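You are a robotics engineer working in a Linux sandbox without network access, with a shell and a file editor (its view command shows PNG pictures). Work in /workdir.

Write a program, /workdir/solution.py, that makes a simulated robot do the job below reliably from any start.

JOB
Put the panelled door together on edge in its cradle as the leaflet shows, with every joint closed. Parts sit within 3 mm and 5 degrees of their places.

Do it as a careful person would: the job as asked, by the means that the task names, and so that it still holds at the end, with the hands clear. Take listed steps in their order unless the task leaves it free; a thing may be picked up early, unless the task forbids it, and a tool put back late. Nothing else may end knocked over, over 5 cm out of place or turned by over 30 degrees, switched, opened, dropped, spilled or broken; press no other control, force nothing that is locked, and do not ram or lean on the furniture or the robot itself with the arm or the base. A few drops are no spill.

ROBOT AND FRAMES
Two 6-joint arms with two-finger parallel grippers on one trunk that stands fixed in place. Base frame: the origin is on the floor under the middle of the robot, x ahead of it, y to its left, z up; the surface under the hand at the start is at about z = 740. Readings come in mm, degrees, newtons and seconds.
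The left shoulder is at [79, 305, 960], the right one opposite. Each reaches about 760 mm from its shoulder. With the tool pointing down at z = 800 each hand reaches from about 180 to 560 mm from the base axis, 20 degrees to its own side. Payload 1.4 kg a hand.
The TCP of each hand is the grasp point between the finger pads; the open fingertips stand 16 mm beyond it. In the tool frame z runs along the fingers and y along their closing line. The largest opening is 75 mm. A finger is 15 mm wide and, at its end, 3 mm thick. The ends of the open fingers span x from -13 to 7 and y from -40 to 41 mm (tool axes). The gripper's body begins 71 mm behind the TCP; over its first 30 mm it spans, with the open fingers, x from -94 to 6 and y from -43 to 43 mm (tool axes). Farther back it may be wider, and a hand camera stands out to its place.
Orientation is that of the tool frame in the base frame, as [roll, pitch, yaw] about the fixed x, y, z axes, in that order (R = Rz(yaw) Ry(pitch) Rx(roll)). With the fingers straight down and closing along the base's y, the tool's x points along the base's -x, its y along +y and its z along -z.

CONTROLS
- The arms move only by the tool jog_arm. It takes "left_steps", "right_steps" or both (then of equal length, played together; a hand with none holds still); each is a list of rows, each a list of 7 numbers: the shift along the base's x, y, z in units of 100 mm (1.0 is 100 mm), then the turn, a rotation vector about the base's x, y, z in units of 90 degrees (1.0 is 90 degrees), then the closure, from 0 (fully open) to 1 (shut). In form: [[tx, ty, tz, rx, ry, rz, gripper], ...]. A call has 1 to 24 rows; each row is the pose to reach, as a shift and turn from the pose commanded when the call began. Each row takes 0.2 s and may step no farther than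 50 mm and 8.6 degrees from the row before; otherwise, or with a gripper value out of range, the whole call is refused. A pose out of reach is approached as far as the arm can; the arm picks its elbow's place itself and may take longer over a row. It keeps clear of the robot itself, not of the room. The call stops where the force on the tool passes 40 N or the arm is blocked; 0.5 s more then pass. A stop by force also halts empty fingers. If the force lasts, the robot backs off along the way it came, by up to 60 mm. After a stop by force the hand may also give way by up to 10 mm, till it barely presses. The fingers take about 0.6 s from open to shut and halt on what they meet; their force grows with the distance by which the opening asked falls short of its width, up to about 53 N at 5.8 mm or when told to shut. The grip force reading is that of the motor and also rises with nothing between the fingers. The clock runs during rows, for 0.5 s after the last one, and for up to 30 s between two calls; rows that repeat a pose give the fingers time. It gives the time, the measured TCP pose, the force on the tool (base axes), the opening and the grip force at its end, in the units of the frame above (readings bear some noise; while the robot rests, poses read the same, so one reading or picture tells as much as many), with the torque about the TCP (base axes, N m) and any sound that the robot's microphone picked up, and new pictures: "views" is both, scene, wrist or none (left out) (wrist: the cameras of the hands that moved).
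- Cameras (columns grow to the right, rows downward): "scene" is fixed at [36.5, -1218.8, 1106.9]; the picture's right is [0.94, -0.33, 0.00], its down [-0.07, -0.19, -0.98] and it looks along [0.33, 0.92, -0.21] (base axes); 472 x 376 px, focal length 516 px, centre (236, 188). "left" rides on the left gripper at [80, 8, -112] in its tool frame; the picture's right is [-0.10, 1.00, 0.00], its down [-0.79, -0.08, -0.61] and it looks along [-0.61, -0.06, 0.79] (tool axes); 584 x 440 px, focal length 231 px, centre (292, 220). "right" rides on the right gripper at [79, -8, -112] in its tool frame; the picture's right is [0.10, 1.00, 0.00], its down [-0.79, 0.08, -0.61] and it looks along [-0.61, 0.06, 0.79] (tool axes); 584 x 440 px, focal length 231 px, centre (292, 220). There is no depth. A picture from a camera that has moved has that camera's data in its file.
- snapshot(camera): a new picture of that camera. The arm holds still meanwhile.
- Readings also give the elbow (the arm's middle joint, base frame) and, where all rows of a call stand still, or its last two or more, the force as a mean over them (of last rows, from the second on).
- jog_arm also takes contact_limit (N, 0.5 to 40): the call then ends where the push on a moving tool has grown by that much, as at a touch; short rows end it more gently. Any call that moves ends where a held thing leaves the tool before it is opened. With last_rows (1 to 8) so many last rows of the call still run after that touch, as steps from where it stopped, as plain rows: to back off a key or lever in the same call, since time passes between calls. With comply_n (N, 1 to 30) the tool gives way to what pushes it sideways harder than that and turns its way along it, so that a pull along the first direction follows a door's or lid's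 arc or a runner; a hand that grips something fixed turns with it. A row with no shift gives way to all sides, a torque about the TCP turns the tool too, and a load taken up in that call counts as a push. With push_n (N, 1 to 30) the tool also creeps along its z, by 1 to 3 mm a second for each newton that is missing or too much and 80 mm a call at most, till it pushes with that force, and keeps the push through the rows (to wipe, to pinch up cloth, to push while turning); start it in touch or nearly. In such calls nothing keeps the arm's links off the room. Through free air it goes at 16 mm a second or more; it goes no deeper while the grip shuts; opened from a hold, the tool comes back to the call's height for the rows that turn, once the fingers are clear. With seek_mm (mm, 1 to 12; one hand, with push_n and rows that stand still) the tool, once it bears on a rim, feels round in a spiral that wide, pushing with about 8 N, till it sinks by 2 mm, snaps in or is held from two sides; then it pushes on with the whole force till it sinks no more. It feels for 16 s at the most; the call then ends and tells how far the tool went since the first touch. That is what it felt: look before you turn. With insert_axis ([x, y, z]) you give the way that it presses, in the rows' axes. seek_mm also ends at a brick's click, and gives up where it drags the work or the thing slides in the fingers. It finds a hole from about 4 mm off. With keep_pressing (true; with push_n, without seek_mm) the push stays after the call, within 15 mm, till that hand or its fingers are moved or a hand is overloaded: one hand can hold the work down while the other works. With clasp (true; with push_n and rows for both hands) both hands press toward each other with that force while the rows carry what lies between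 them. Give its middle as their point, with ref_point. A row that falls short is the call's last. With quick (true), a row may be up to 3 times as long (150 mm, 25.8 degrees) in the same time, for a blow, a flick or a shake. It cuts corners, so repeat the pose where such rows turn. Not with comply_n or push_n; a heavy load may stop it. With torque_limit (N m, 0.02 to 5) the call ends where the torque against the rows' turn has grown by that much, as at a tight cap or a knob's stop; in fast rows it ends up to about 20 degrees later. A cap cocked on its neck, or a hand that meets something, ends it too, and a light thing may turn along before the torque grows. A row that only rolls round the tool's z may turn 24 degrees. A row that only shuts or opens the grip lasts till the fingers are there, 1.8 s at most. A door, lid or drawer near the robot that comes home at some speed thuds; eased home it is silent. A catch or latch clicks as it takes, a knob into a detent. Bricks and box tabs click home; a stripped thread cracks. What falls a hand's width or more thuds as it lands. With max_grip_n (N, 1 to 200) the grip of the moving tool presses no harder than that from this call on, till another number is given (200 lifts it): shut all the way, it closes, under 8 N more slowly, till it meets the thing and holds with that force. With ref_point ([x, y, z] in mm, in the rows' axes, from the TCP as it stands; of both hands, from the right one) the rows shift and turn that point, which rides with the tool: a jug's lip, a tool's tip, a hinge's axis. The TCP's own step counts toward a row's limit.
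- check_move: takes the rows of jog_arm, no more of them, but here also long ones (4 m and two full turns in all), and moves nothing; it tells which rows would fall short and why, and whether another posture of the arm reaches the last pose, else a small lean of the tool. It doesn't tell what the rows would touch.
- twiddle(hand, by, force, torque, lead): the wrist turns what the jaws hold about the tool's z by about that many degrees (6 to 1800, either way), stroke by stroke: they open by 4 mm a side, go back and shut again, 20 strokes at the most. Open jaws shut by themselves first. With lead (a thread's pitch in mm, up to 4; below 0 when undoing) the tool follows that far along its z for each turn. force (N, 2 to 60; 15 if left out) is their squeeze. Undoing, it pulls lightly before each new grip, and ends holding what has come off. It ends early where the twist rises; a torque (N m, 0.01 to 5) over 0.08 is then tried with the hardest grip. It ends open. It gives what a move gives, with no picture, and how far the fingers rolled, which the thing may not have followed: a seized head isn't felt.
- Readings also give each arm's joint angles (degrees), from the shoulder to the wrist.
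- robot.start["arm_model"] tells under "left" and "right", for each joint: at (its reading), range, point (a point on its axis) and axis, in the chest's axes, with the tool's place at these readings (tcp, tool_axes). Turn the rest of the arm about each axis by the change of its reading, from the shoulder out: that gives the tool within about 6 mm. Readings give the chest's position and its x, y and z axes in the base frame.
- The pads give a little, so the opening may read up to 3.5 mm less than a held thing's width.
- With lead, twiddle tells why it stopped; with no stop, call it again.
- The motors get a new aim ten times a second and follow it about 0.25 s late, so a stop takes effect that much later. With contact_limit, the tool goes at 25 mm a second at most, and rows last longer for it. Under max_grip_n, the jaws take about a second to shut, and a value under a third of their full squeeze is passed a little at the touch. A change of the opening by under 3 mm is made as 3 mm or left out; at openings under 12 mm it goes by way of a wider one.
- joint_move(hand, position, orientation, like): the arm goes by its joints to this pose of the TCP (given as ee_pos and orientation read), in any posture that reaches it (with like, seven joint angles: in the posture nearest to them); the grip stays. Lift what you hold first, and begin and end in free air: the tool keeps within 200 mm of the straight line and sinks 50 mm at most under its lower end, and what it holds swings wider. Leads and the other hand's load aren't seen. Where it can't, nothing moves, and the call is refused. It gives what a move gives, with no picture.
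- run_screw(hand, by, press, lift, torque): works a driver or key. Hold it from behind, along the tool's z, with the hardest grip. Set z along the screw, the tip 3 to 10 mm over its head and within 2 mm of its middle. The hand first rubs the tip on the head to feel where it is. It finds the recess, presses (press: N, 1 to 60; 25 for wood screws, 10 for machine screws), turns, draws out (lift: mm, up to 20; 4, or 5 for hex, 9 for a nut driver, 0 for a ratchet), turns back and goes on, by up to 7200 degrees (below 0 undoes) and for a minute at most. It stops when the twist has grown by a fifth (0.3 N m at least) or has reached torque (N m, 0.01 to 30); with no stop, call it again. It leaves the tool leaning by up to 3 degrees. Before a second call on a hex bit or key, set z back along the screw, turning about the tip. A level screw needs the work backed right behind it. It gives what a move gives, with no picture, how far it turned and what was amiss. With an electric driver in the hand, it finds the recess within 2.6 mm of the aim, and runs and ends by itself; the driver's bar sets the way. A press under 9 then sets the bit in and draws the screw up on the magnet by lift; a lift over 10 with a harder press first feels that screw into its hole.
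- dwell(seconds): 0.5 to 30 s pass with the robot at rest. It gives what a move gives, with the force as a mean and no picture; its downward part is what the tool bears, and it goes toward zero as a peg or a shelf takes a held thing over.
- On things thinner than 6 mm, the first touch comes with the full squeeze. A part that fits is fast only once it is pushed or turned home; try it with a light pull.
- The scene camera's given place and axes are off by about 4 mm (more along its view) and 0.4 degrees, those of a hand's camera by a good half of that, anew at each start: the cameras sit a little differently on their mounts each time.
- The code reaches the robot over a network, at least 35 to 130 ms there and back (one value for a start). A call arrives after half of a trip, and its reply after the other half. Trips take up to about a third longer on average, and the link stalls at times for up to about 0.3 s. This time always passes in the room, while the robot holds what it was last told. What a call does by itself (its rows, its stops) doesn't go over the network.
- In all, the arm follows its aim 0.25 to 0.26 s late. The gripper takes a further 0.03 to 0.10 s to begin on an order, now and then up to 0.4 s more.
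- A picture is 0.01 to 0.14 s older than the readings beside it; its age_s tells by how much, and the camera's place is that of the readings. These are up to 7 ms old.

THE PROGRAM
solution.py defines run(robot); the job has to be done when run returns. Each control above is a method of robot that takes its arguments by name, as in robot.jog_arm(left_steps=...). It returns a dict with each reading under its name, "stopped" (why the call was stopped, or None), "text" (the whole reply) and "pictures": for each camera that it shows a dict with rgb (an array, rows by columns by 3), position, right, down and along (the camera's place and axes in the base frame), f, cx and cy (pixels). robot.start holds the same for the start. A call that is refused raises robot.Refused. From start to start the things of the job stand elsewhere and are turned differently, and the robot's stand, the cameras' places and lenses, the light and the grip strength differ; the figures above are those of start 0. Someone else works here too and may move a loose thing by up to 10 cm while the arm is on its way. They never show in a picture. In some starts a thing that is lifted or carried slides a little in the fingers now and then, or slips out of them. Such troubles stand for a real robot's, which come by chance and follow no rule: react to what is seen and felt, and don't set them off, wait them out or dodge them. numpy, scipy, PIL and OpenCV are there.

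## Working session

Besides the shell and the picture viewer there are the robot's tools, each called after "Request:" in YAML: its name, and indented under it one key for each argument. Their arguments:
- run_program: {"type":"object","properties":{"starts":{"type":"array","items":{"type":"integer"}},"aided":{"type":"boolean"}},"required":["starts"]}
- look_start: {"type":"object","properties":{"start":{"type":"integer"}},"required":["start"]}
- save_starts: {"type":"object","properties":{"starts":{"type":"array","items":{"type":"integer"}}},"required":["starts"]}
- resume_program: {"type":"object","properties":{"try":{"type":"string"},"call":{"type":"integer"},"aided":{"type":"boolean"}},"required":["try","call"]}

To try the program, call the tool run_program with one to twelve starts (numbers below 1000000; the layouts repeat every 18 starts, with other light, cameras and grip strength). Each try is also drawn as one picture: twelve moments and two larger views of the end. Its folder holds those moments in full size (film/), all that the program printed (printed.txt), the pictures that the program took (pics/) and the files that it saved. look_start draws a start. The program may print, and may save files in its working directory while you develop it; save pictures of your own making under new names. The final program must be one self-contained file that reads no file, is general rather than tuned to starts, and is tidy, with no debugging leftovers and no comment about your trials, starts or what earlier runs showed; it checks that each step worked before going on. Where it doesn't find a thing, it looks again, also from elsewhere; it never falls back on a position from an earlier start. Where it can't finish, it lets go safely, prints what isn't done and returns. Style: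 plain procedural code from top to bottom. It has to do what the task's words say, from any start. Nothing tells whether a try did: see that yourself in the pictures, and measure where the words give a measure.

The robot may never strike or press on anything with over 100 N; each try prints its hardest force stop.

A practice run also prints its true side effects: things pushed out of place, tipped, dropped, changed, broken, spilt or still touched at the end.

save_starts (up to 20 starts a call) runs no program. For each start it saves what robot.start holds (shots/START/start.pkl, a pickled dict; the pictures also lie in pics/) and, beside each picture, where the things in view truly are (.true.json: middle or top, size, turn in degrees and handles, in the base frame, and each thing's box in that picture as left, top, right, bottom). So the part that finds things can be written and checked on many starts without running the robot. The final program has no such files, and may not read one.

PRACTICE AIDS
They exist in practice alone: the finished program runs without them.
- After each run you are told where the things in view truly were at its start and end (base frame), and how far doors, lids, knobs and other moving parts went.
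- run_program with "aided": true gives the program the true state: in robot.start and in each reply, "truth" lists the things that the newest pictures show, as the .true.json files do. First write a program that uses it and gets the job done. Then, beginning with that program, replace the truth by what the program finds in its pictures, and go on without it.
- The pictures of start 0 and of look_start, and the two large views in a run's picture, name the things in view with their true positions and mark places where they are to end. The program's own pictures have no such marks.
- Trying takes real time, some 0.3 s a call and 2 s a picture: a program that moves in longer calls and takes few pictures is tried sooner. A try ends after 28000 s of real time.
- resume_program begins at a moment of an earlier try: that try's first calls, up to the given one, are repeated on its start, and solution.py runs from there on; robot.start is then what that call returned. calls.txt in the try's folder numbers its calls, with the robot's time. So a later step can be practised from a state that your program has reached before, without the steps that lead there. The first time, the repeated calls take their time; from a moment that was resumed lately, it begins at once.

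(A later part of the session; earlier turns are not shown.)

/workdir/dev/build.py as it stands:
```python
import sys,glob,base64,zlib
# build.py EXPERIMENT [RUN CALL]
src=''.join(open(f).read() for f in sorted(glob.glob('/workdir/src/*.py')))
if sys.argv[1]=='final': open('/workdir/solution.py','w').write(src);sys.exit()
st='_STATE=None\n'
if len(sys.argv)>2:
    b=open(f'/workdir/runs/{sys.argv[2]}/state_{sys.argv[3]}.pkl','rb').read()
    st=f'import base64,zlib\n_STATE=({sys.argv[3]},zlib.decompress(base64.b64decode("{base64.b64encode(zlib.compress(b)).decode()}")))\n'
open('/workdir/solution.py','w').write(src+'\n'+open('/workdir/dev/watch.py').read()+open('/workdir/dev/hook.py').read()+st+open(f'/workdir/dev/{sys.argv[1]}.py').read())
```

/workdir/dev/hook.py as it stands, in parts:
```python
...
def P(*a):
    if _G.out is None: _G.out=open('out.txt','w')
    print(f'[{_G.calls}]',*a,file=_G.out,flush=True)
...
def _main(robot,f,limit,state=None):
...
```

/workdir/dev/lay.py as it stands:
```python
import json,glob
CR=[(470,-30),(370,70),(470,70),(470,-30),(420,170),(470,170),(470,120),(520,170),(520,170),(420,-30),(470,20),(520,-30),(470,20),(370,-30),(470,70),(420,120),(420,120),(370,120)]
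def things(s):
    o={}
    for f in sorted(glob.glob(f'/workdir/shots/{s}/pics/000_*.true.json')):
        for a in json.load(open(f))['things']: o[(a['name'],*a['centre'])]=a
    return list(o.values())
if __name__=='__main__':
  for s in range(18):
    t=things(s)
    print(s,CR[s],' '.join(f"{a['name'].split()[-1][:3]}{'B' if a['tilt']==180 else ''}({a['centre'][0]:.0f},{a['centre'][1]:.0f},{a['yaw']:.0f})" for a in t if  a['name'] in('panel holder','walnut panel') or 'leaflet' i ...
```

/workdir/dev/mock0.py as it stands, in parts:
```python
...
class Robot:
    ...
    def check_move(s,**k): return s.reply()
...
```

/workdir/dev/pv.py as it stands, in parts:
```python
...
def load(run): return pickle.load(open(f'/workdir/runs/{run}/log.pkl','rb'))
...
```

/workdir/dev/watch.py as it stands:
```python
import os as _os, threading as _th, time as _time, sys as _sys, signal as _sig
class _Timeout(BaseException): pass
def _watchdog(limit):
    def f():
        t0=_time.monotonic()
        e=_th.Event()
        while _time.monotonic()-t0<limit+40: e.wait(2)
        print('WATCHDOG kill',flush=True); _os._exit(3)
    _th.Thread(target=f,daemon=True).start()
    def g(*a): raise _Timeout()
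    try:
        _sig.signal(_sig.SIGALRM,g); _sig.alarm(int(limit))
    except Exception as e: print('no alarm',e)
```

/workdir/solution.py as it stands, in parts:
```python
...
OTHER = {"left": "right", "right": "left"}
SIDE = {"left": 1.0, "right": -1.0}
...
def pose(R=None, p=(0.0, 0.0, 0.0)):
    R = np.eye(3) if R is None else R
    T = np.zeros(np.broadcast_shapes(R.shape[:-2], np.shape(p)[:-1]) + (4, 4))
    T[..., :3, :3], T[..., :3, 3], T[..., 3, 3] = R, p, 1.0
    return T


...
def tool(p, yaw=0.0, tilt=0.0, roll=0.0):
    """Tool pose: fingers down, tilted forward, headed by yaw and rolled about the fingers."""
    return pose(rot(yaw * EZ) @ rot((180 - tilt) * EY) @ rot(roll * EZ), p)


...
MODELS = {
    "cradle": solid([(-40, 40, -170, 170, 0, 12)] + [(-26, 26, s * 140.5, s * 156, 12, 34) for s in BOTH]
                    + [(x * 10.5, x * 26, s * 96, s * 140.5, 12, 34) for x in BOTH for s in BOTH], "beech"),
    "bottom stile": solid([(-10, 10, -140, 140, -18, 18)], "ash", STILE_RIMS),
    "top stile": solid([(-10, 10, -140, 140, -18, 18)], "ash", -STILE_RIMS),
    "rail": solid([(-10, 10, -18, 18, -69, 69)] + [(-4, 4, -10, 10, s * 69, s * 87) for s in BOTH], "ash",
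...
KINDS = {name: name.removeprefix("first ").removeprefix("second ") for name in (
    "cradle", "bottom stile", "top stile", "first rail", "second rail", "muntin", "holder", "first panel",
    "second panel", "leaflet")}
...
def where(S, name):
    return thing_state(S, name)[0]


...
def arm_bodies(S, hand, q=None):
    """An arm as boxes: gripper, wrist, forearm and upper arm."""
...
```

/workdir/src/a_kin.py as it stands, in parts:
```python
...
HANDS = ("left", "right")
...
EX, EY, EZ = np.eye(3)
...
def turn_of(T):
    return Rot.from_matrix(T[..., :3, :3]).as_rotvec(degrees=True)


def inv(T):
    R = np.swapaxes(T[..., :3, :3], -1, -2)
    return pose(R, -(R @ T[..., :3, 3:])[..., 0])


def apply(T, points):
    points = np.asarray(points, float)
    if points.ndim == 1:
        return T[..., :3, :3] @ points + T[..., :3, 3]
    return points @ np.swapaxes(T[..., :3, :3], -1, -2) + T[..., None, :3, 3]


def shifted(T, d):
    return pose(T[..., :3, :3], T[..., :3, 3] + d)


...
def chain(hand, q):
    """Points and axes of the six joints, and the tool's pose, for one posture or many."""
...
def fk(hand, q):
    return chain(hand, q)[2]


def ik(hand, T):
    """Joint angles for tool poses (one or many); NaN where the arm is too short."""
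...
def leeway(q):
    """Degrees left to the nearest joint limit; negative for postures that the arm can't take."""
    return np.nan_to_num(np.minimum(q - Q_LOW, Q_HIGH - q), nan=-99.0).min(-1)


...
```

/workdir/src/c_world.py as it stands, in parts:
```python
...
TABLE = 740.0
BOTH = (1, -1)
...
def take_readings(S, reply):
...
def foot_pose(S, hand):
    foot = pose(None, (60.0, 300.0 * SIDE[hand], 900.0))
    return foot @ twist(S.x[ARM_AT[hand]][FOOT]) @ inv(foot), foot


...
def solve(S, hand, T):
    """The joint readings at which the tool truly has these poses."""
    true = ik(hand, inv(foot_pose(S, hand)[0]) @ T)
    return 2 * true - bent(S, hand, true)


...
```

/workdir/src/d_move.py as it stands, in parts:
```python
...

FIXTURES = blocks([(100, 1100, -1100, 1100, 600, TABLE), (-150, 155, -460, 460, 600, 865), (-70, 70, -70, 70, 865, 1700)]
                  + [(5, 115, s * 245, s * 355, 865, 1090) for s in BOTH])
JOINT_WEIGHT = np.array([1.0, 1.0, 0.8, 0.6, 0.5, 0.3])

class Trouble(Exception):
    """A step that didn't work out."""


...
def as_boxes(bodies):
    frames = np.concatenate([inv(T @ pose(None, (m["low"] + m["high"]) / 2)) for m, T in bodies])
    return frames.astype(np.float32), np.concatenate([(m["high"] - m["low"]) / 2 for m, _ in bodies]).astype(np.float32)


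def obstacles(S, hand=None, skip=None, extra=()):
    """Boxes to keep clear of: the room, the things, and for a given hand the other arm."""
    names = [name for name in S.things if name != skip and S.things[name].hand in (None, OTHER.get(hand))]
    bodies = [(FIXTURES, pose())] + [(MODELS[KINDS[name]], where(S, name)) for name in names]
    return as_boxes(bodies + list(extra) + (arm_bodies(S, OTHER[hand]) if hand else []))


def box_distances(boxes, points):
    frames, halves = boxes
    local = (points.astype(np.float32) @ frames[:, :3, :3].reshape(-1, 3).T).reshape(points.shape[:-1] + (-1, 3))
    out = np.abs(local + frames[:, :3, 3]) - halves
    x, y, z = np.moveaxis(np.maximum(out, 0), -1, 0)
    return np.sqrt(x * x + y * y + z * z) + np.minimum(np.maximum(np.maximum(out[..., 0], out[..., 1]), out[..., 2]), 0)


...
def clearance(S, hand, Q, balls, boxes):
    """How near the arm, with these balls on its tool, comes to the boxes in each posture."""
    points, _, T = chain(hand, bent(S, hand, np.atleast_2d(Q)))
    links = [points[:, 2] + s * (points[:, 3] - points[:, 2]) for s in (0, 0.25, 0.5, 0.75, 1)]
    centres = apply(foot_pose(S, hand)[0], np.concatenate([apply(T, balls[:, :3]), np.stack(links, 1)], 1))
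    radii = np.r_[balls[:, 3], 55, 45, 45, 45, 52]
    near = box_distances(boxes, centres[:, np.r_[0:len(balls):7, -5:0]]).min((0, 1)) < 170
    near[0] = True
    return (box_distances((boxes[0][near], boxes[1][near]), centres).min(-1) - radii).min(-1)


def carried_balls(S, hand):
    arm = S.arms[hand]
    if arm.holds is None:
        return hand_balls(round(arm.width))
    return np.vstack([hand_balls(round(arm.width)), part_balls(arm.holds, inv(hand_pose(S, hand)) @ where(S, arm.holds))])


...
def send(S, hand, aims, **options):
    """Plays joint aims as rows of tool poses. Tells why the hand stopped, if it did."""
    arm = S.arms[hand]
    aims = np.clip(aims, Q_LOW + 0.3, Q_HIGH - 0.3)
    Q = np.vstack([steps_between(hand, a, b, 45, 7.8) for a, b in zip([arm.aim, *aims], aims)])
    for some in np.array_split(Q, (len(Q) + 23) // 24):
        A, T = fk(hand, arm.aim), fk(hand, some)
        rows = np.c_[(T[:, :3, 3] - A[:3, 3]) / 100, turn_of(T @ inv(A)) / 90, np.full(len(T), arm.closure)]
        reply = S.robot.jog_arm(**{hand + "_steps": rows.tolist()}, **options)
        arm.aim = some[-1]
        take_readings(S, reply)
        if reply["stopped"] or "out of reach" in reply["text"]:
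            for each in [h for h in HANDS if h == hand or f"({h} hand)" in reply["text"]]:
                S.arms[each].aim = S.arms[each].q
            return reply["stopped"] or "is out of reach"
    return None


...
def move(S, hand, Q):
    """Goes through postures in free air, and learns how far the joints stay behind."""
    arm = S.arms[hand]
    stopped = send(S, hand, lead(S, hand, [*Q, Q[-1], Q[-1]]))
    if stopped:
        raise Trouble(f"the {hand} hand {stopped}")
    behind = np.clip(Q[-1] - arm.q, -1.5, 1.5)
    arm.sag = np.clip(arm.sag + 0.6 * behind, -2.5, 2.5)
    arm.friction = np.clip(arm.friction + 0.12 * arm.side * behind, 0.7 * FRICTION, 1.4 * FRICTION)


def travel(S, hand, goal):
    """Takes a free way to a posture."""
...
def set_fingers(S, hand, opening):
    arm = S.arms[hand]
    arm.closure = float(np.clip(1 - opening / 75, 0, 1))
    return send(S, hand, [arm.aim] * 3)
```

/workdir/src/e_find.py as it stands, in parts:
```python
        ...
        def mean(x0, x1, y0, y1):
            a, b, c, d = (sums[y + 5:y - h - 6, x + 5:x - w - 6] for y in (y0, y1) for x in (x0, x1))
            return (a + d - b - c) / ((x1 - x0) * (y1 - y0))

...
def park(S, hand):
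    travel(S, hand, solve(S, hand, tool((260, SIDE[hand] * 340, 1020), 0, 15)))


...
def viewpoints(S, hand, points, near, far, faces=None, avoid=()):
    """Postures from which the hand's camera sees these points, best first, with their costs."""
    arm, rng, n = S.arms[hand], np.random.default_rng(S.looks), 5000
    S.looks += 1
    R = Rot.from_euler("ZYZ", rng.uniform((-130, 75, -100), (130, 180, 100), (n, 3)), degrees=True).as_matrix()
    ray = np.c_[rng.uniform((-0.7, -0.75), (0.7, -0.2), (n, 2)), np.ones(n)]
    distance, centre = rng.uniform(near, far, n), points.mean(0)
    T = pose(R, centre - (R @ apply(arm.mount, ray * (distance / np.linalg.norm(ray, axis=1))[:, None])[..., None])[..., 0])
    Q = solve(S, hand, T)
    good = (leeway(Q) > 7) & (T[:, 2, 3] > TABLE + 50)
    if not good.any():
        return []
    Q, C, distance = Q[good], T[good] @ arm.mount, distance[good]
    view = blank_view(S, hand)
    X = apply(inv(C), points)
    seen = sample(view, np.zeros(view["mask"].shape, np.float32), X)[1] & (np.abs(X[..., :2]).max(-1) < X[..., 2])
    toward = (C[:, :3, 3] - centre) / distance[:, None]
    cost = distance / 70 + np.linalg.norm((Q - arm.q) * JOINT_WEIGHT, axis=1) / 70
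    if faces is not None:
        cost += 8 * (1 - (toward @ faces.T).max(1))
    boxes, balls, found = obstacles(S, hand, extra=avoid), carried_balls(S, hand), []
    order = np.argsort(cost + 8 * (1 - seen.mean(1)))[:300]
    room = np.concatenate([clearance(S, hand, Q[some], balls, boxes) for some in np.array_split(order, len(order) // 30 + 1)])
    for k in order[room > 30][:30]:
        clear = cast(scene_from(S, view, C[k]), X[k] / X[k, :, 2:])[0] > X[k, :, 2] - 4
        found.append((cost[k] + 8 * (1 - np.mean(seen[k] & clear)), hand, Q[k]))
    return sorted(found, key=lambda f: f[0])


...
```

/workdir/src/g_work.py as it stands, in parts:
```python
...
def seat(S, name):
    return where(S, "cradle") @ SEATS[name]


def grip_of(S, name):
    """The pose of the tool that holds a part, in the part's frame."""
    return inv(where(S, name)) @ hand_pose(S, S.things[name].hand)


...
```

```bash
cd /workdir; python3 - <<'E'
import re
def sub(f,a,b):
    s=open(f).read();assert s.count(a)==1,(f,a,s.count(a));open(f,'w').write(s.replace(a,b))
sub('src/e_find.py',"tool((260, SIDE[hand] * 340, 1020), 0, 15)","tool((205, SIDE[hand] * 470, 1020), SIDE[hand] * 50, 15)")
sub('src/d_move.py','''def obstacles(S, hand=None, skip=None, extra=()):
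    """Boxes to keep clear of: the room, the things, and for a given hand the other arm."""
    names = [name for name in S.things if name != skip and S.things[name].hand in (None, OTHER.get(hand))]
    bodies = [(FIXTURES, pose())] + [(MODELS[KINDS[name]], where(S, name)) for name in names]
    return as_boxes(bodies + list(extra) + (arm_bodies(S, OTHER[hand]) if hand else []))
''','''def obstacles(S, hand=None, skip=None, extra=()):
    """Boxes to keep clear of: the room, the things, and with a wide berth a hand's fellow and further arm bodies."""
    names = [name for name in S.things if name != skip and S.things[name].hand in (None, OTHER.get(hand))]
    arms = [({"low": model["low"] - 28, "high": model["high"] + 28}, T)
            for model, T in list(extra) + (arm_bodies(S, OTHER[hand]) if hand else [])]
    return as_boxes([(FIXTURES, pose())] + [(MODELS[KINDS[name]], where(S, name)) for name in names] + arms)
''')
E
cat > dev/sub.py <<'E'
def sub(f,a,b):
    f='/workdir/'+f;s=open(f).read();assert s.count(a)==1,(f,a,s.count(a));open(f,'w').write(s.replace(a,b))
E
python3 dev/build.py ex7 010_start35 73; python3 -m py_compile solution.py
```

```text
(no output)
```

Request:
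resume_program:
  try: "010_start35"
  call: 73

```text
start 35: the program ran to its end; ended at 140 s after 23 calls; force stops 0; side effects: door rail a is still touched; picture: runs/014_start35/film.png
truly, at the start (base frame, mm): ash stile middle [325.0, 594.0, 758.0], turned -154.0 degrees; ash stile middle [334.0, 349.0, 758.0], turned 21.0 degrees; ash rail middle [344.0, -100.0, 750.0], turned -99.0 degrees; ash rail middle [367.0, -304.0, 750.0], turned -125.0 degrees; ash muntin middle [389.0, -184.0, 750.0], turned -78.0 degrees; walnut panel middle [532.0, -141.0, 823.0], turned -88.0 degrees; walnut panel middle [584.0, -139.0, 823.0], turned -88.0 degrees; leaflet middle [680.0, 229.0, 873.0], turned -96.0 degrees
truly, at the end (base frame, mm): ash stile middle [370.0, 120.0, 770.0], turned 90.0 degrees; ash stile middle [334.0, 349.0, 758.0], turned 21.0 degrees; ash rail middle [366.0, 244.0, 900.0], turned -87.0 degrees; ash rail middle [367.0, -304.0, 750.0], turned -125.0 degrees; ash muntin middle [389.0, -184.0, 750.0], turned -78.0 degrees; walnut panel middle [532.0, -141.0, 823.0], turned -88.0 degrees; walnut panel middle [584.0, -139.0, 823.0], turned -88.0 degrees; leaflet middle [680.0, 229.0, 873.0], turned -96.0 degrees; model drawer middle [226.0, 745.0, 760.0], turned -87.0 degrees; model drawer middle [339.0, 745.0, 760.0], turned -90.0 degrees
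EXC NoWay('there is no place to look from')
```

```bash
cd /workdir; cat runs/014*/out.txt | head -12; ls runs/014*; cat > dev/t11.py <<'E'
exec(open('/workdir/dev/base.py').read())
f=sorted(glob.glob('runs/014_start35/state_*'))[-1]
S=SimpleNamespace(**pickle.loads(open(f,'rb').read()))
name='first rail';h='right';plan=S.plan
av=[b for up in (plan.height,18) for b in arm_bodies(S,h,solve(S,h,shifted(seat(S,name),up*EZ)@grip_of(S,name)))]
pts=apply(seat(S,name),[(x,y,z) for x in(-10,10) for y in(-18,18) for z in(-69,-30)])
print(clearance(S,'left',S.arms['left'].q,carried_balls(S,'left'),obstacles(S,'left',extra=av)))
for i in range(3):
  v=viewpoints(S,'left',pts,140,300,None,av)
  print(len(v),[(round(c,1),q) for c,_,q in v[:3]])
E
python3 dev/t11.py
```

```text
[77] look left cradle:117/0.83 botile:219/0.70 lealet:62/0.75 holder:35/0.50 firnel:78/0.45 secnel:103/0.47 
[77] bottom stile d=[0.09 2.36 0.49] turn=[0.01 0.18 0.06]
[82] look right cradle:208/0.59 botile:161/0.66 lealet:53/0.34 firail:111/0.86 secail:123/0.72 muntin:98/0.57 
[88] look right cradle:198/0.77 botile:146/0.68 lealet:47/0.30 firail:97/0.98 secail:107/0.72 muntin:91/0.58 
[93] look right cradle:202/0.79 botile:152/0.69 lealet:45/0.38 firail:58/0.92 secail:114/0.72 muntin:104/0.57 
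[93] rr c0.2 p0,-17 dir0/70 h0 F=[-0.79 -0.63 -3.2 ] w=35.6 [-10.82  -0.4  -16.74]
[93] MARK fetched t=132.1 cpu=1 real=11
[96] look right cradle:8/1.02 topile:70/0.88 botile:128/0.85 lealet:203/0.55 firail:58/0.62 holder:26/0.55 secnel:68/0.84 
[96] first rail d=[-3.7   1.71 43.57] turn=[-0.18  1.2   1.04]
[96] Traceback (most recent call last):
  File "solution.py", line 1339, in _main
    try: f(S)
calls.txt
film
film.png
log.pkl
out.txt
pics
printed.txt
solution.py
state_93.pkl
state_96.pkl
[12.66]
0 []
0 []
0 []
```

```bash
cd /workdir; cat >> dev/t11.py <<'E'
hand='left';arm, rng, n = S.arms[hand], np.random.default_rng(S.looks), 20000;points=pts;near,far=140,330
R = Rot.from_euler("ZYZ", rng.uniform((-130, 75, -100), (130, 180, 100), (n, 3)), degrees=True).as_matrix()
ray = np.c_[rng.uniform((-0.7, -0.75), (0.7, -0.2), (n, 2)), np.ones(n)]
distance, centre = rng.uniform(near, far, n), points.mean(0)
T = pose(R, centre - (R @ apply(arm.mount, ray * (distance / np.linalg.norm(ray, axis=1))[:, None])[..., None])[..., 0])
Q = solve(S, hand, T)
good = (leeway(Q) > 7) & (T[:, 2, 3] > TABLE + 50);print(good.sum())
Q,T,distance=Q[good],T[good],distance[good]
boxes, balls= obstacles(S, hand, extra=av), carried_balls(S, hand)
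t=time.time();room=np.concatenate([clearance(S,hand,q,balls,boxes) for q in np.array_split(Q,100)]);print(time.time()-t)
for m in (0,10,20,30,50): print(m,(room>m).sum(),np.sort(distance[room>m])[:5])
for k in np.argsort(-room)[:10]: print(room[k],distance[k],T[k,:3,3],T[k,:3,2],Q[k])
E
python3 dev/t11.py
```

```text
[12.66]
0 []
0 []
0 []
7090
2.185920000076294
0 777 [140.62 142.24 142.49 143.2  143.84]
10 503 [143.2  143.84 146.98 151.09 154.86]
20 321 [146.98 151.09 155.04 162.37 166.86]
30 181 [192.54 204.13 204.5  205.83 207.83]
50 66 [238.76 250.01 250.44 253.66 256.2 ]
83.24171447753906 302.79733782765413 [421.73 441.89 878.51] [ 0.22 -0.53 -0.82] [-32.53  41.96  75.15  70.21  53.23 -39.36]
80.19137573242188 300.5670525241302 [358.56 433.31 880.9 ] [ 0.36 -0.72 -0.59] [-45.52  41.47  89.51  73.16  37.37 -24.08]
77.23004150390625 288.93751669221217 [382.97 417.54 885.13] [ 0.26 -0.67 -0.7 ] [-37.29  38.72  86.    71.28  43.94 -30.15]
75.80320739746094 275.57295335956246 [418.06 410.8  874.93] [ 0.26 -0.54 -0.8 ] [-29.67  35.13  87.42  60.73  50.83 -39.6 ]
74.35539245605469 324.79382316586884 [351.46 466.39 873.95] [ 0.21 -0.51 -0.83] [-42.41  36.92  86.94  69.55  55.95 -26.83]
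73.51924133300781 304.49006285724306 [362.43 422.58 888.26] [ 0.35 -0.75 -0.57] [-42.05  36.15  92.    74.82  35.15 -60.05]
72.97364807128906 326.2615914721083 [356.03 474.34 881.86] [ 0.22 -0.46 -0.86] [-42.34  35.62  85.93  68.57  58.4  -21.41]
72.48287200927734 296.9379816902494 [376.54 419.7  880.93] [ 0.1  -0.37 -0.92] [-27.84  30.11  91.35  64.64  65.13 -37.6 ]
72.20289611816406 326.5365909435512 [306.7  426.57 925.19] [ 0.5  -0.46 -0.73] [-48.81   9.81 114.85  56.58  44.34 -24.71]
72.13705444335938 250.43636826218986 [433.52 399.1  871.81] [ 0.06 -0.32 -0.95] [-22.12  41.74  75.01  67.66  68.58 -13.15]
```

```bash
cd /workdir; python3 - <<'E'
exec(open('dev/sub.py').read())
sub('src/e_find.py',"tool((205, SIDE[hand] * 470, 1020), SIDE[hand] * 50, 15)","tool((235, SIDE[hand] * 490, 1020), SIDE[hand] * 48, 15)")
sub('src/e_find.py',"np.random.default_rng(S.looks), 5000","np.random.default_rng(S.looks), 12000")
sub('src/e_find.py','''    order = np.argsort(cost + 8 * (1 - seen.mean(1)))[:300]
    room = np.concatenate([clearance(S, hand, Q[some], balls, boxes) for some in np.array_split(order, len(order) // 30 + 1)])
    for k in order[room > 30][:30]:
''','''    order = np.argsort(cost + 8 * (1 - seen.mean(1)))
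    order = order[clearance(S, hand, Q[order], balls[balls[:, 3] > 20], boxes) > 24][:300]
    roomy = (k for k in order if clearance(S, hand, Q[k], balls, boxes)[0] > 24)
    for k in islice(roomy, 40):
''')
E
python3 - <<'E'
s=open('/workdir/dev/t11.py').read().split("hand='left';arm")[0]
open('/workdir/dev/t11.py','w').write(s.replace("  v=view","  t=time.time();v=view").replace("print(len(v)","print(time.time()-t,len(v)"))
E
python3 dev/t11.py; python3 dev/build.py ex7 010_start35 73
```

```text
[12.66]
0.3809974193572998 40 [(np.float64(4.1), array([-34.1 ,  40.66, 105.72,  53.15,  16.45, -72.81])), (np.float64(4.8), array([-31.7 ,  13.88, 139.86,  -3.49,  46.1 ,  -7.39])), (np.float64(5.0), array([  1.36,  36.33,  78.79,  61.25,  62.75, -56.27]))]
0.28228259086608887 40 [(np.float64(3.9), array([-28.11,  25.19, 116.79,  25.15,  30.99, -50.7 ])), (np.float64(4.8), array([-23.27,  24.55, 110.38,  30.26,  30.62, -55.82])), (np.float64(5.0), array([-26.82,  10.59, 123.07,  26.24,  54.81, -20.77]))]
0.28244686126708984 40 [(np.float64(4.2), array([-33.81,  22.76, 121.56,  31.96,  23.87, -66.12])), (np.float64(4.5), array([-25.13,  21.64, 120.12,  21.21,  49.82,  -9.63])), (np.float64(4.7), array([-16.35,  56.03,  70.5 ,  70.76,  47.12, -16.85]))]
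```

Request:
resume_program:
  try: "010_start35"
  call: 73

```text
start 35: the program ran to its end; ended at 142 s after 23 calls; force stops 0; side effects: door rail a is still touched; picture: runs/015_start35/film.png
truly, at the start (base frame, mm): ash stile middle [325.0, 594.0, 758.0], turned -154.0 degrees; ash stile middle [334.0, 349.0, 758.0], turned 21.0 degrees; ash rail middle [344.0, -100.0, 750.0], turned -99.0 degrees; ash rail middle [367.0, -304.0, 750.0], turned -125.0 degrees; ash muntin middle [389.0, -184.0, 750.0], turned -78.0 degrees; walnut panel middle [532.0, -141.0, 823.0], turned -88.0 degrees; walnut panel middle [584.0, -139.0, 823.0], turned -88.0 degrees; leaflet middle [680.0, 229.0, 873.0], turned -96.0 degrees
truly, at the end (base frame, mm): ash stile middle [370.0, 120.0, 770.0], turned 90.0 degrees; ash stile middle [334.0, 349.0, 758.0], turned 21.0 degrees; ash rail middle [364.0, 246.0, 895.0], turned -88.0 degrees; ash rail middle [367.0, -304.0, 750.0], turned -125.0 degrees; ash muntin middle [389.0, -184.0, 750.0], turned -78.0 degrees; walnut panel middle [532.0, -141.0, 823.0], turned -88.0 degrees; walnut panel middle [584.0, -139.0, 823.0], turned -88.0 degrees; leaflet middle [680.0, 229.0, 873.0], turned -96.0 degrees; model drawer middle [452.0, 745.0, 760.0], turned -93.0 degrees; model drawer middle [339.0, 745.0, 760.0], turned -90.0 degrees
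EXC Trouble('the left hand is out of reach')
```

```bash
cd /workdir; cat > dev/t11.py <<'E'
exec(open('/workdir/dev/base.py').read())
run=sys.argv[1]
L=pickle.load(open(f'runs/{run}/log.pkl','rb'))
l=L[-1];print(l['reply']['text']);S=SimpleNamespace(**pickle.loads(open(sorted(glob.glob(f'runs/{run}/state_*'),key=os.path.getmtime)[-1],'rb').read()))
take_readings(S,l['reply'])
for h in HANDS:
    print(h,S.arms[h].q);print(chain(h,S.arms[h].q)[0],chain(h,S.arms[h].q)[2])
for h in HANDS:
  for k,b in enumerate(arm_bodies(S,OTHER[h])):
    print(h,k,clearance(S,h,S.arms[h].q,carried_balls(S,h),as_boxes([b])))
print(np.array(list(l['args'].values())[0]))
E
python3 dev/t11.py 015_start35
```

```text
t: 141.6
left_ee_pos: [444.6, 337.9, 812.6]
left_orientation: [-140.5, 5.4, 178.0]
left_force: [-5.8, -2.9, 0.5]
left_torque: [0.05, 0.12, 0.0]
left_width: 33.8
left_finger_force: 0.0
left_joint angles: [-18.7, 52.3, 0.0, 76.0, 63.3, 51.7, -26.7]
left_elbow: [277.1, 373.1, 1121.9]
left hand out of reach, approached as far as the arm can: row 13 (row 13: the arm would meet the other arm; short by 6.0 mm and 1.0 degrees)
right_ee_pos: [355.2, 245.1, 881.7]
right_orientation: [-176.8, 67.5, -172.7]
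right_force: [-2.5, -11.7, 0.0]
right_torque: [-0.07, 0.13, 0.09]
right_width: 35.6
right_finger_force: 55.2
right_joint angles: [73.6, 66.2, 0.0, 43.0, 31.0, 150.2, 44.8]
right_elbow: [134.0, -49.0, 1067.1]
left joints allow a turn about the tool's z of: [90.0, -150.0]
chest position: [-0.1, -0.0, 960.0]
chest axes: [[1.0, 0.0, 0.0], [0.0, 1.0, 0.0], [0.0, 0.0, 1.0]]
left [-18.74  52.28  75.97  63.33  51.64 -26.72]
[[  60.    300.    960.  ]
 [  78.94  306.43  960.  ]
 [ 276.68  373.52 1121.53]
 [ 494.06  447.28 1016.99]
 [ 480.    442.51  944.49]
 [ 480.    442.51  944.49]] [[ -0.99   0.09   0.05 444.6 ]
 [  0.03   0.77  -0.64 337.9 ]
 [ -0.09  -0.63  -0.77 812.6 ]
 [  0.     0.     0.     1.  ]]
right [ 73.55  66.06  43.29  30.67 150.09  44.62]
[[  60.   -300.    960.  ]
 [  65.66 -280.82  960.  ]
 [ 134.    -49.41 1067.14]
 [ 205.1   191.35 1042.59]
 [ 218.56  236.96  985.89]
 [ 218.56  236.96  985.89]] [[ -0.38  -0.08   0.92 355.2 ]
 [ -0.05   1.     0.06 245.1 ]
 [ -0.92  -0.02  -0.38 881.7 ]
 [  0.     0.     0.     1.  ]]
left 0 [90.71]
left 1 [108.96]
left 2 [106.3]
left 3 [348.56]
right 0 [79.29]
right 1 [138.42]
right 2 [89.79]
right 3 [15.01]
[[ 0.17  0.01 -0.05 -0.02 -0.01 -0.04  0.55]
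 [ 0.34  0.02 -0.12 -0.03 -0.01 -0.08  0.55]
 [ 0.57 -0.02 -0.24 -0.07 -0.02 -0.14  0.55]
 [ 0.8  -0.09 -0.38 -0.11 -0.03 -0.2   0.55]
 [ 1.02 -0.17 -0.53 -0.14 -0.03 -0.25  0.55]
 [ 1.23 -0.27 -0.69 -0.18 -0.04 -0.31  0.55]
 [ 1.43 -0.39 -0.87 -0.22 -0.05 -0.36  0.55]
 [ 1.61 -0.53 -1.06 -0.25 -0.05 -0.41  0.55]
 [ 1.77 -0.69 -1.26 -0.29 -0.06 -0.46  0.55]
 [ 1.91 -0.87 -1.47 -0.33 -0.07 -0.51  0.55]
 [ 2.03 -1.06 -1.69 -0.37 -0.08 -0.56  0.55]
 [ 2.13 -1.26 -1.91 -0.41 -0.09 -0.6   0.55]
 [ 2.2  -1.47 -2.15 -0.44 -0.1  -0.64  0.55]
 [ 2.2  -1.47 -2.15 -0.44 -0.1  -0.64  0.55]
 [ 2.2  -1.47 -2.15 -0.44 -0.1  -0.64  0.55]
 [ 2.2  -1.47 -2.15 -0.44 -0.1  -0.64  0.55]]
```

View /workdir/runs/015_start35/film.png

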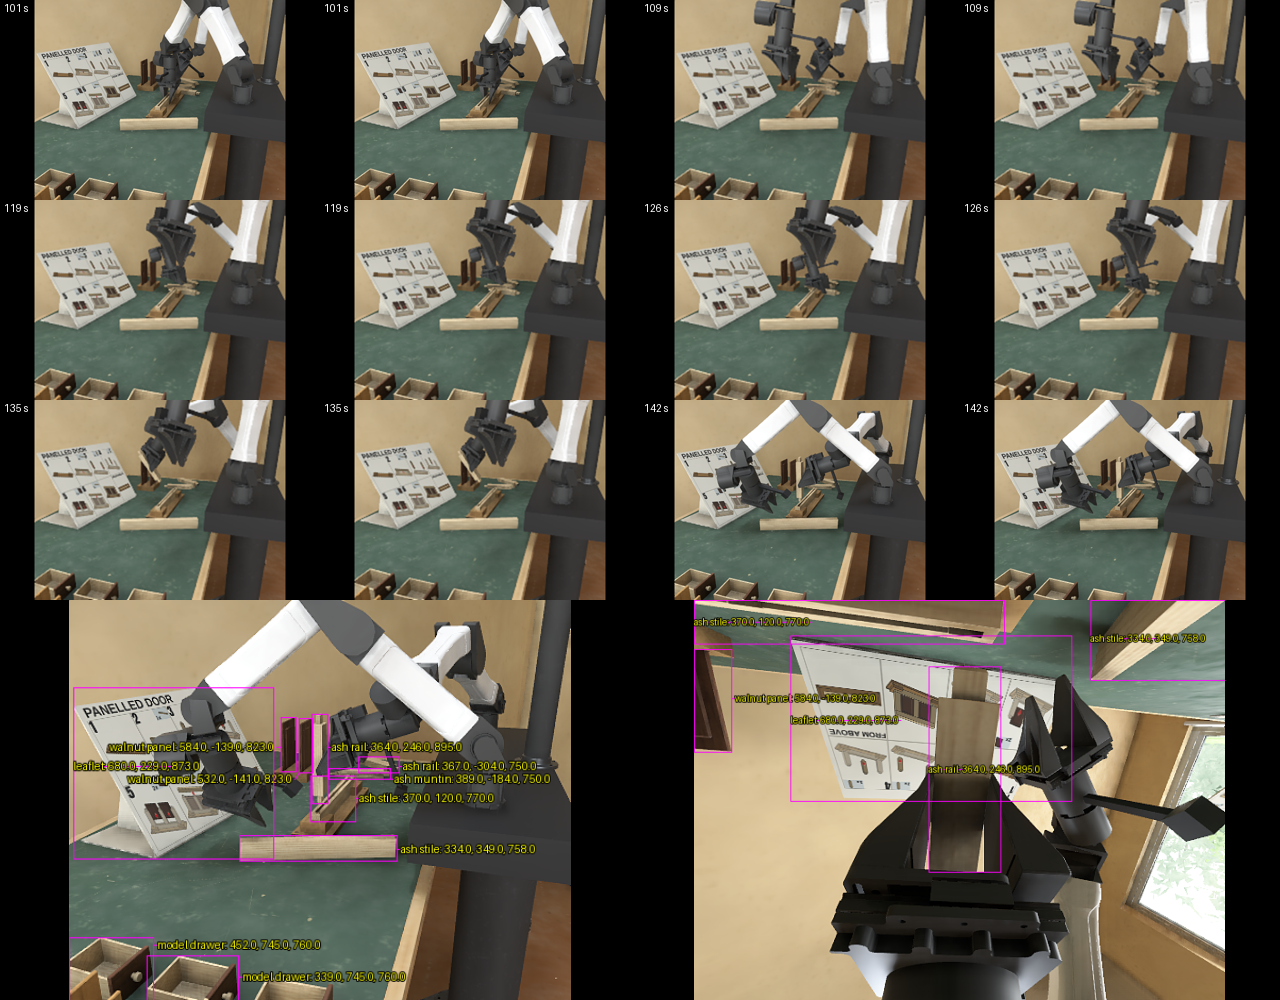

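```bash
cd /workdir; python3 - <<'E'
exec(open('dev/sub.py').read())
sub('src/d_move.py','''(-70, 70, -70, 70, 865, 1700)]
                  + [(5, 115, s * 245, s * 355, 865, 1090) for s in BOTH])''','''(-45, 45, -45, 45, 865, 1700)]
                  + [(15, 105, s * 255, s * 345, 865, 1000) for s in BOTH])''')
sub('src/d_move.py','''    links = [points[:, 2] + s * (points[:, 3] - points[:, 2]) for s in (0, 0.25, 0.5, 0.75, 1)]
    centres = apply(foot_pose(S, hand)[0], np.concatenate([apply(T, balls[:, :3]), np.stack(links, 1)], 1))
    radii = np.r_[balls[:, 3], 55, 45, 45, 45, 52]
    near = box_distances(boxes, centres[:, np.r_[0:len(balls):7, -5:0]]).min((0, 1)) < 170
    near[0] = True
    return (box_distances((boxes[0][near], boxes[1][near]), centres).min(-1) - radii).min(-1)
''','''    upper, fore = (points[:, k, None] + np.linspace(0, 1, 5)[:, None] * (points[:, k + 1] - points[:, k])[:, None] for k in (1, 2))
    hand_points = apply(T, balls[:, :3])
    centres = apply(foot_pose(S, hand)[0], np.concatenate([hand_points, upper[:, 2:4], fore], 1))
    radii = np.r_[balls[:, 3], 40, 40, 55, 45, 45, 45, 52]
    near = box_distances(boxes, centres[:, np.r_[0:len(balls):7, -7:0]]).min((0, 1)) < 170
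    near[0] = True
    own = np.linalg.norm(hand_points[:, :, None] - upper[:, None], axis=-1).min(-1) - balls[:, 3] - 40
    return np.minimum((box_distances((boxes[0][near], boxes[1][near]), centres).min(-1) - radii).min(-1), own.min(-1))
''')
sub('src/d_move.py','''        raise Trouble(f"the {hand} hand {stopped}")''','''        raise (NoWay if stopped == UNREACHED else Trouble)(f"the {hand} hand {stopped}")''')
sub('src/d_move.py','''reply["stopped"] or "is out of reach"''','''reply["stopped"] or UNREACHED''')
sub('src/d_move.py','''

class Trouble(Exception)''','''UNREACHED = "can't reach there"


class Trouble(Exception)''')
E
python3 dev/build.py ex7 010_start35 73
```

```text
(no output)
```

Request:
resume_program:
  try: "010_start35"
  call: 73

```text
start 35: the program ran to its end; ended at 171 s after 51 calls; force stops 0; side effects: none; picture: runs/016_start35/film.png
truly, at the start (base frame, mm): ash stile middle [325.0, 594.0, 758.0], turned -154.0 degrees; ash stile middle [334.0, 349.0, 758.0], turned 21.0 degrees; ash rail middle [344.0, -100.0, 750.0], turned -99.0 degrees; ash rail middle [367.0, -304.0, 750.0], turned -125.0 degrees; ash muntin middle [389.0, -184.0, 750.0], turned -78.0 degrees; walnut panel middle [532.0, -141.0, 823.0], turned -88.0 degrees; walnut panel middle [584.0, -139.0, 823.0], turned -88.0 degrees; leaflet middle [680.0, 229.0, 873.0], turned -96.0 degrees
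truly, at the end (base frame, mm): ash stile middle [370.0, 120.0, 770.0], turned 90.0 degrees; ash stile middle [334.0, 349.0, 758.0], turned 21.0 degrees; ash rail middle [370.0, 242.0, 857.0], turned -90.0 degrees; ash rail middle [367.0, -304.0, 750.0], turned -125.0 degrees; ash muntin middle [389.0, -184.0, 750.0], turned -78.0 degrees; walnut panel middle [532.0, -141.0, 823.0], turned -88.0 degrees; walnut panel middle [584.0, -139.0, 823.0], turned -88.0 degrees; leaflet middle [680.0, 229.0, 873.0], turned -96.0 degrees; model drawer middle [452.0, 745.0, 760.0], turned -93.0 degrees; model drawer middle [339.0, 745.0, 760.0], turned -90.0 degrees; model drawer middle [226.0, 745.0, 760.0], turned -87.0 degrees
EXC NoWay("the right hand can't reach there")
```

```bash
cd /workdir; cat runs/016*/out.txt | cut -c1-200 | tail -n +8; python3 dev/t11.py 016_start35 | head -40
```

```text
[96] look right cradle:6/0.89 topile:63/0.89 botile:96/0.84 lealet:205/0.53 firail:58/0.64 holder:23/0.48 secnel:64/0.86 
[96] first rail d=[-4.88  2.94 45.65] turn=[0.4  0.5  1.12]
[98] look left cradle:79/0.56 topile:140/0.77 botile:37/0.50 lealet:214/0.53 firail:87/0.30 secail:19/0.44 muntin:39/0.41 holder:29/0.58 firnel:56/0.70 secnel:52/0.65 
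[98] first rail d=[-5.3   2.31 46.4 ] turn=[0.37 0.65 1.54]
[98] MARK hover t=145.5 cpu=1 real=21
[103] hover first rail d=[ 0.5  -2.68 23.27] turn=[-0.44  0.05 -0.27] F=[ 2.28  9.5  -2.53] w=35.6
[104] look right cradle:47/0.70 topile:81/0.82 botile:269/0.79 lealet:181/0.59 firail:58/0.62 holder:28/0.60 firnel:7/0.27 secnel:76/0.82 
[105] look left cradle:79/0.55 topile:140/0.77 botile:35/0.55 lealet:214/0.56 firail:87/0.36 secail:18/0.38 muntin:40/0.43 holder:29/0.64 firnel:55/0.66 secnel:52/0.64 
[105]     first rail d=[ 0.81 -1.79 22.98] turn=[-0.35  0.23  0.5 ]
[110] hover first rail d=[ 0.84  0.85 22.55] turn=[ 0.06 -0.09 -0.  ] F=[ -2.19 -12.12  -0.17] w=35.6
[111] look right cradle:51/0.70 topile:81/0.84 botile:266/0.78 lealet:181/0.46 firail:58/0.63 holder:27/0.62 firnel:10/0.56 secnel:76/0.81 
[112] look left cradle:77/0.56 topile:139/0.79 botile:33/0.56 lealet:217/0.55 firail:87/0.40 secail:18/0.42 muntin:40/0.42 holder:29/0.63 firnel:56/0.63 secnel:53/0.68 
[112]     first rail d=[ 0.95  0.63 22.64] turn=[ 0.04 -0.07  0.36]
[113] in first rail d=[-0.59 -0.29  4.71] turn=[-0.45  0.45  0.05] F=[-0.21 -6.71  0.87] w=35.6
[114] look right cradle:87/0.71 topile:88/0.78 botile:253/0.64 lealet:94/0.39 firail:43/0.62 holder:18/0.46 firnel:22/0.75 secnel:73/0.82 
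[115] look left cradle:80/0.53 topile:139/0.73 botile:26/0.54 lealet:216/0.54 firail:83/0.43 secail:18/0.45 muntin:33/0.48 holder:29/0.63 firnel:56/0.70 secnel:53/0.66 
[115]     first rail d=[-0.43 -0.22  4.4 ] turn=[-0.32  0.5   0.26]
[116] down first rail d=[-0.6  -0.66 -0.02] turn=[-0.58 -0.66 -0.2 ] F=[-0.19  0.55  7.25] w=35.6
[117] look right cradle:109/0.68 topile:88/0.75 botile:248/0.64 lealet:92/0.34 firail:40/0.52 firnel:31/0.78 secnel:70/0.81 
[118] look left cradle:79/0.54 topile:141/0.80 botile:23/0.55 lealet:217/0.55 firail:84/0.42 secail:18/0.44 muntin:32/0.51 holder:29/0.62 firnel:56/0.72 secnel:53/0.65 
[118]     first rail d=[ 0.   -0.16  0.3 ] turn=[-0.32 -0.65 -0.21]
[119] hard first rail d=[ 0.46 -2.24 -0.45] turn=[-0.83 -1.22 -0.39] F=[ 1.79  6.19 12.98] w=35.6
[120] look right cradle:108/0.66 topile:88/0.72 botile:249/0.63 lealet:93/0.29 firail:41/0.54 firnel:31/0.73 secnel:71/0.77 
[121] look left cradle:78/0.56 topile:139/0.80 botile:24/0.56 lealet:217/0.55 firail:82/0.41 secail:18/0.46 muntin:32/0.52 holder:29/0.62 firnel:56/0.70 secnel:54/0.64 
[121]     first rail d=[-0.16 -0.07  0.23] turn=[-0.23 -0.58 -0.15]
[124] Traceback (most recent call last):
  File "solution.py", line 1343, in _main
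    try: f(S)
         ~^^^
  File "solution.py", line 1393, in _ex
    for n in STICKS: stick(S,n)
                     ~~~~~^^^^^
  File "solution.py", line 1389, in stick
    let_go(S,name);S.done.append(name);look(S,h);look(S,OTHER[h]);P('free',rel(S,name,c));_mark(S,'done '+name)
    ~~~~~~^^^^^^^^
  File "solution.py", line 1296, in let_go
    glide(S, hand, backed(T, 45) if name in STICKS else shifted(backed(T, 15), 30 * EZ))
    ~~~~~^^^^^^^^^^^^^^^^^^^^^^^^^^^^^^^^^^^^^^^^^^^^^^^^^^^^^^^^^^^^^^^^^^^^^^^^^^^^^^^
  File "solution.py", line 732, in glide
    move(S, hand, postures(S, hand, line(hand_pose(S, hand), T, step)))
    ~~~~^^^^^^^^^^^^^^^^^^^^^^^^^^^^^^^^^^^^^^^^^^^^^^^^^^^^^^^^^^^^^^^
  File "solution.py", line 1357, in move
    _move0(S,hand,Q);a=S.arms[hand]
    ~~~~~~^^^^^^^^^^
  File "solution.py", line 700, in move
    raise (NoWay if stopped == UNREACHED else Trouble)(f"the {hand} hand {stopped}")
<run_path>.NoWay: the right hand can't reach there

[124] MARK end t=171.1 cpu=2 real=37
t: 171.1
left_ee_pos: [439.0, 386.0, 850.2]
left_orientation: [-128.0, 58.9, 177.5]
left_force: [-1.8, -2.3, 2.4]
left_torque: [0.04, 0.1, -0.02]
left_width: 33.8
left_finger_force: 0.0
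left_joint angles: [-34.5, 41.1, 0.0, 97.7, 50.6, 18.8, -74.5]
left_elbow: [220.0, 410.0, 1159.1]
right_ee_pos: [322.6, 247.6, 856.6]
right_orientation: [-176.6, 68.9, -175.3]
right_force: [0.4, -0.6, -2.7]
right_torque: [0.03, 0.07, 0.08]
right_width: 50.4
right_finger_force: 0.0
right_joint angles: [77.3, 71.1, 0.0, 38.5, 38.7, 155.0, 54.4]
right_elbow: [119.0, -37.0, 1045.9]
right hand out of reach, approached as far as the arm can: row 6 (row 6: the arm would meet the robot's body; short by 6.0 mm and 0.0 degrees)
right joints allow a turn about the tool's z of: [60.0, -10.0]
chest position: [-0.1, -0.0, 960.0]
chest axes: [[1.0, 0.0, 0.0], [0.0, 1.0, 0.0], [0.0, 0.0, 1.0]]
left [-34.49  41.18  97.66  50.64  18.81 -74.58]
[[  60.    300.    960.  ]
 [  76.48  311.33  960.  ]
 [ 219.74  409.76 1158.71]
 [ 389.88  526.65 1013.75]
 [ 379.84  519.75  940.76]
 [ 379.84  519.75  940.76]] [[ -0.52   0.7    0.49 439.  ]
 [  0.02   0.59  -0.81 386.  ]
 [ -0.86  -0.41  -0.32 850.2 ]
 [  0.     0.     0.     1.  ]]
right [ 77.28  71.16  38.28  38.84 155.01  54.39]
[[  60.   -300.    960.  ]
 [  64.4  -280.49  960.  ]
 [ 119.4   -36.77 1045.27]
 [ 174.66  208.08 1020.35]
 [ 183.22  246.04  957.41]
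 [ 183.22  246.04  957.41]] [[ -0.36  -0.03   0.93 322.6 ]
 [ -0.03   1.     0.02 247.6 ]
 [ -0.93  -0.02  -0.36 856.6 ]
```

```bash
cd /workdir; cat dev/ex8.py | head -30; python3 - <<'E'
import pickle
L=pickle.load(open('/workdir/runs/013_start11/log.pkl','rb'))
n=0
for l in L:
    if l['name']=='check_move' and 'meet' in l['reply']['text']:
        print(l['reply']['text'][:900]);n+=1
        if n>1:break
E
```

```text
def _ex(S):
    _G.verbose=0;rng=np.random.default_rng(0);D=[]
    park(S,'left');park(S,'right')
    for Tl,w in((tool((330,60,1020),-40,60),75),(tool((330,40,1050),-60,85,60),30),(tool((260,300,1020),0,15),75)):
        set_fingers(S,'left',w);set_fingers(S,'right',w)
        travel(S,'left',solve(S,'left',Tl));ql=S.arms['left'].aim;box=as_boxes(arm_bodies(S,'left'));a=S.arms['right']
        n=0
        for _ in range(20000):
            p=apply(Tl,rng.normal(size=3)*(50,50,70)-(20,0,40))
            T=tool(p,rng.uniform(-10,120),rng.uniform(0,110),rng.uniform(-110,110))
            d=rng.normal(size=3)*.5+T[:3,2];d/=np.linalg.norm(d)
            A=shifted(T,-d*170);Q=ik('right',np.array(line(A,T,10)))
            if leeway(Q).min()<6: continue
            c=clearance(S,'right',Q,hand_balls(w),box)
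            if c[0]<70 or c[-1]>-5: continue
            R=np.linspace(a.aim,Q[0],9)[1:]
            if clearance(S,'right',R,hand_balls(w),box).min()<70 or clearance(S,'right',np.vstack([R,Q]),hand_balls(w),as_boxes([(FIXTURES,pose())])).min()<50: continue
            B=fk('right',a.aim);Ts=np.array([*fk('right',R),*[between(A,T,s) for s in np.linspace(0,1,17)[1:]]])
            rows=np.c_[(Ts[:,:3,3]-B[:3,3])/100,turn_of(Ts@inv(B))/90,np.full(len(Ts),a.closure)]
            try: r=S.robot.check_move(right_steps=rows.tolist())
            except S.robot.Refused as e: P(e);continue
            D.append((ql,S.arms['left'].q,w,Ts,r['text']));n+=1
            if n>=70: break
    _pickle.dump(D,open('probe.pkl','wb'))
    for d in D[:6]: P(d[-1])
def run(robot): _main(robot,_ex,400,_STATE)
right hand would fall short: row 24 (row 24: the arm would meet the other arm; short by 5.0 mm and 0.0 degrees; no clear posture reaches the last pose from here; it does with the tool turned by [-11.0, 1.0, 10.0] degrees about the base axes)
right hand would fall short: row 14, 15, 16, 17, 18, 19, 20, 21, 22, 23, 24 (row 14: the arm would meet the other arm; short by 9.0 mm and 0.0 degrees; no clear posture reaches the last pose from here)
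```

```bash
cd /workdir; cat > dev/ex9.py <<'E'
def _ex(S):
    _G.verbose=0;rng=np.random.default_rng(0);D=[]
    park(S,'left');park(S,'right');set_fingers(S,'right',50)
    travel(S,'right',solve(S,'right',tool((400,-100,1000),20,40)));a=S.arms['right']
    n=0;t0=_time.monotonic()
    for _ in range(20000):
        if _time.monotonic()-t0>150: break
        k=n%3
        if k==0: T=tool((rng.uniform(380,470),rng.uniform(120,300),rng.uniform(850,980)),rng.uniform(-5,90),rng.uniform(40,90),rng.uniform(-20,20))
        if k==1: T=tool((rng.uniform(380,470),rng.uniform(-300,200),rng.uniform(830,880)),rng.uniform(-10,10),rng.uniform(60,100),rng.choice([0,0,90,-90]))
        if k==2: T=tool((rng.uniform(300,400),rng.uniform(-500,100),rng.uniform(780,850)),rng.uniform(-90,90),rng.uniform(0,30),0)
        Ts=np.array([shifted(T,-d*EX) for d in np.linspace(0,170,16)])
        Q=ik('right',Ts)
        ok=leeway(Q)>3;m=int(np.argmin(ok)) if not ok.all() else 16
        if m<8: continue
        Ts=Ts[:m];R=np.linspace(a.aim,Q[0],9)[1:]
        B=fk('right',a.aim);Ts=np.array([*fk('right',R),*Ts])
        rows=np.c_[(Ts[:,:3,3]-B[:3,3])/100,turn_of(Ts@inv(B))/90,np.full(len(Ts),a.closure)]
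        try: r=S.robot.check_move(right_steps=rows.tolist())
        except S.robot.Refused as e: P(e);continue
        D.append((k,S.arms['left'].q,Ts,r['text']));n+=1
        if n>=120: break
    _pickle.dump(D,open('probe.pkl','wb'))
def run(robot): _main(robot,_ex,300,_STATE)
E
python3 dev/build.py ex9
```

```text
(no output)
```

Request:
run_program:
  starts: [11]

```text
start 11: the program ran to its end; ended at 17 s after 124 calls; force stops 0; side effects: none; picture: runs/017_start11/film.png
truly, at the start (base frame, mm): ash stile middle [391.0, 85.0, 758.0], turned -122.0 degrees; ash stile middle [497.0, 291.0, 758.0], turned -6.0 degrees; ash rail middle [404.0, -217.0, 750.0], turned -122.0 degrees; ash rail middle [473.0, -474.0, 750.0], turned -83.0 degrees; ash muntin middle [436.0, -362.0, 750.0], turned -72.0 degrees; walnut panel middle [606.0, -362.0, 823.0], turned -84.0 degrees; walnut panel middle [658.0, -357.0, 823.0], turned -84.0 degrees; model drawer middle [376.0, 595.0, 760.0], turned -87.0 degrees; model drawer middle [489.0, 595.0, 760.0], turned -90.0 degrees; panel holder middle [632.0, -360.0, 752.0], turned -84.0 degrees; striped model door middle [381.0, 725.0, 793.0], turned -90.0 degrees; striped model door middle [419.0, 725.0, 793.0], turned -90.0 degrees; narrow model backboard middle [461.0, 725.0, 793.0], turned -90.0 degrees; model drawer middle [602.0, 595.0, 760.0], turned -93.0 degrees; narrow model backboard middle [499.0, 725.0, 793.0], turned -90.0 degrees; back holder middle [480.0, 725.0, 753.0], turned -90.0 degrees
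truly, at the end (base frame, mm): ash stile middle [391.0, 85.0, 758.0], turned -122.0 degrees; ash stile middle [497.0, 291.0, 758.0], turned -6.0 degrees; ash rail middle [404.0, -217.0, 750.0], turned -122.0 degrees; ash rail middle [473.0, -474.0, 750.0], turned -83.0 degrees; ash muntin middle [436.0, -362.0, 750.0], turned -72.0 degrees; walnut panel middle [606.0, -362.0, 823.0], turned -84.0 degrees; walnut panel middle [658.0, -357.0, 823.0], turned -84.0 degrees; model drawer middle [376.0, 595.0, 760.0], turned -87.0 degrees; leaflet middle [696.0, 26.0, 873.0], turned -83.0 degrees; striped model door middle [381.0, 725.0, 793.0], turned -90.0 degrees; striped model door middle [419.0, 725.0, 793.0], turned -90.0 degrees; model drawer middle [489.0, 595.0, 760.0], turned -90.0 degrees; narrow model backboard middle [461.0, 725.0, 793.0], turned -90.0 degrees; panel holder middle [632.0, -360.0, 752.0], turned -84.0 degrees; narrow model backboard middle [499.0, 725.0, 793.0], turned -90.0 degrees; back holder middle [480.0, 725.0, 753.0], turned -90.0 degrees
```

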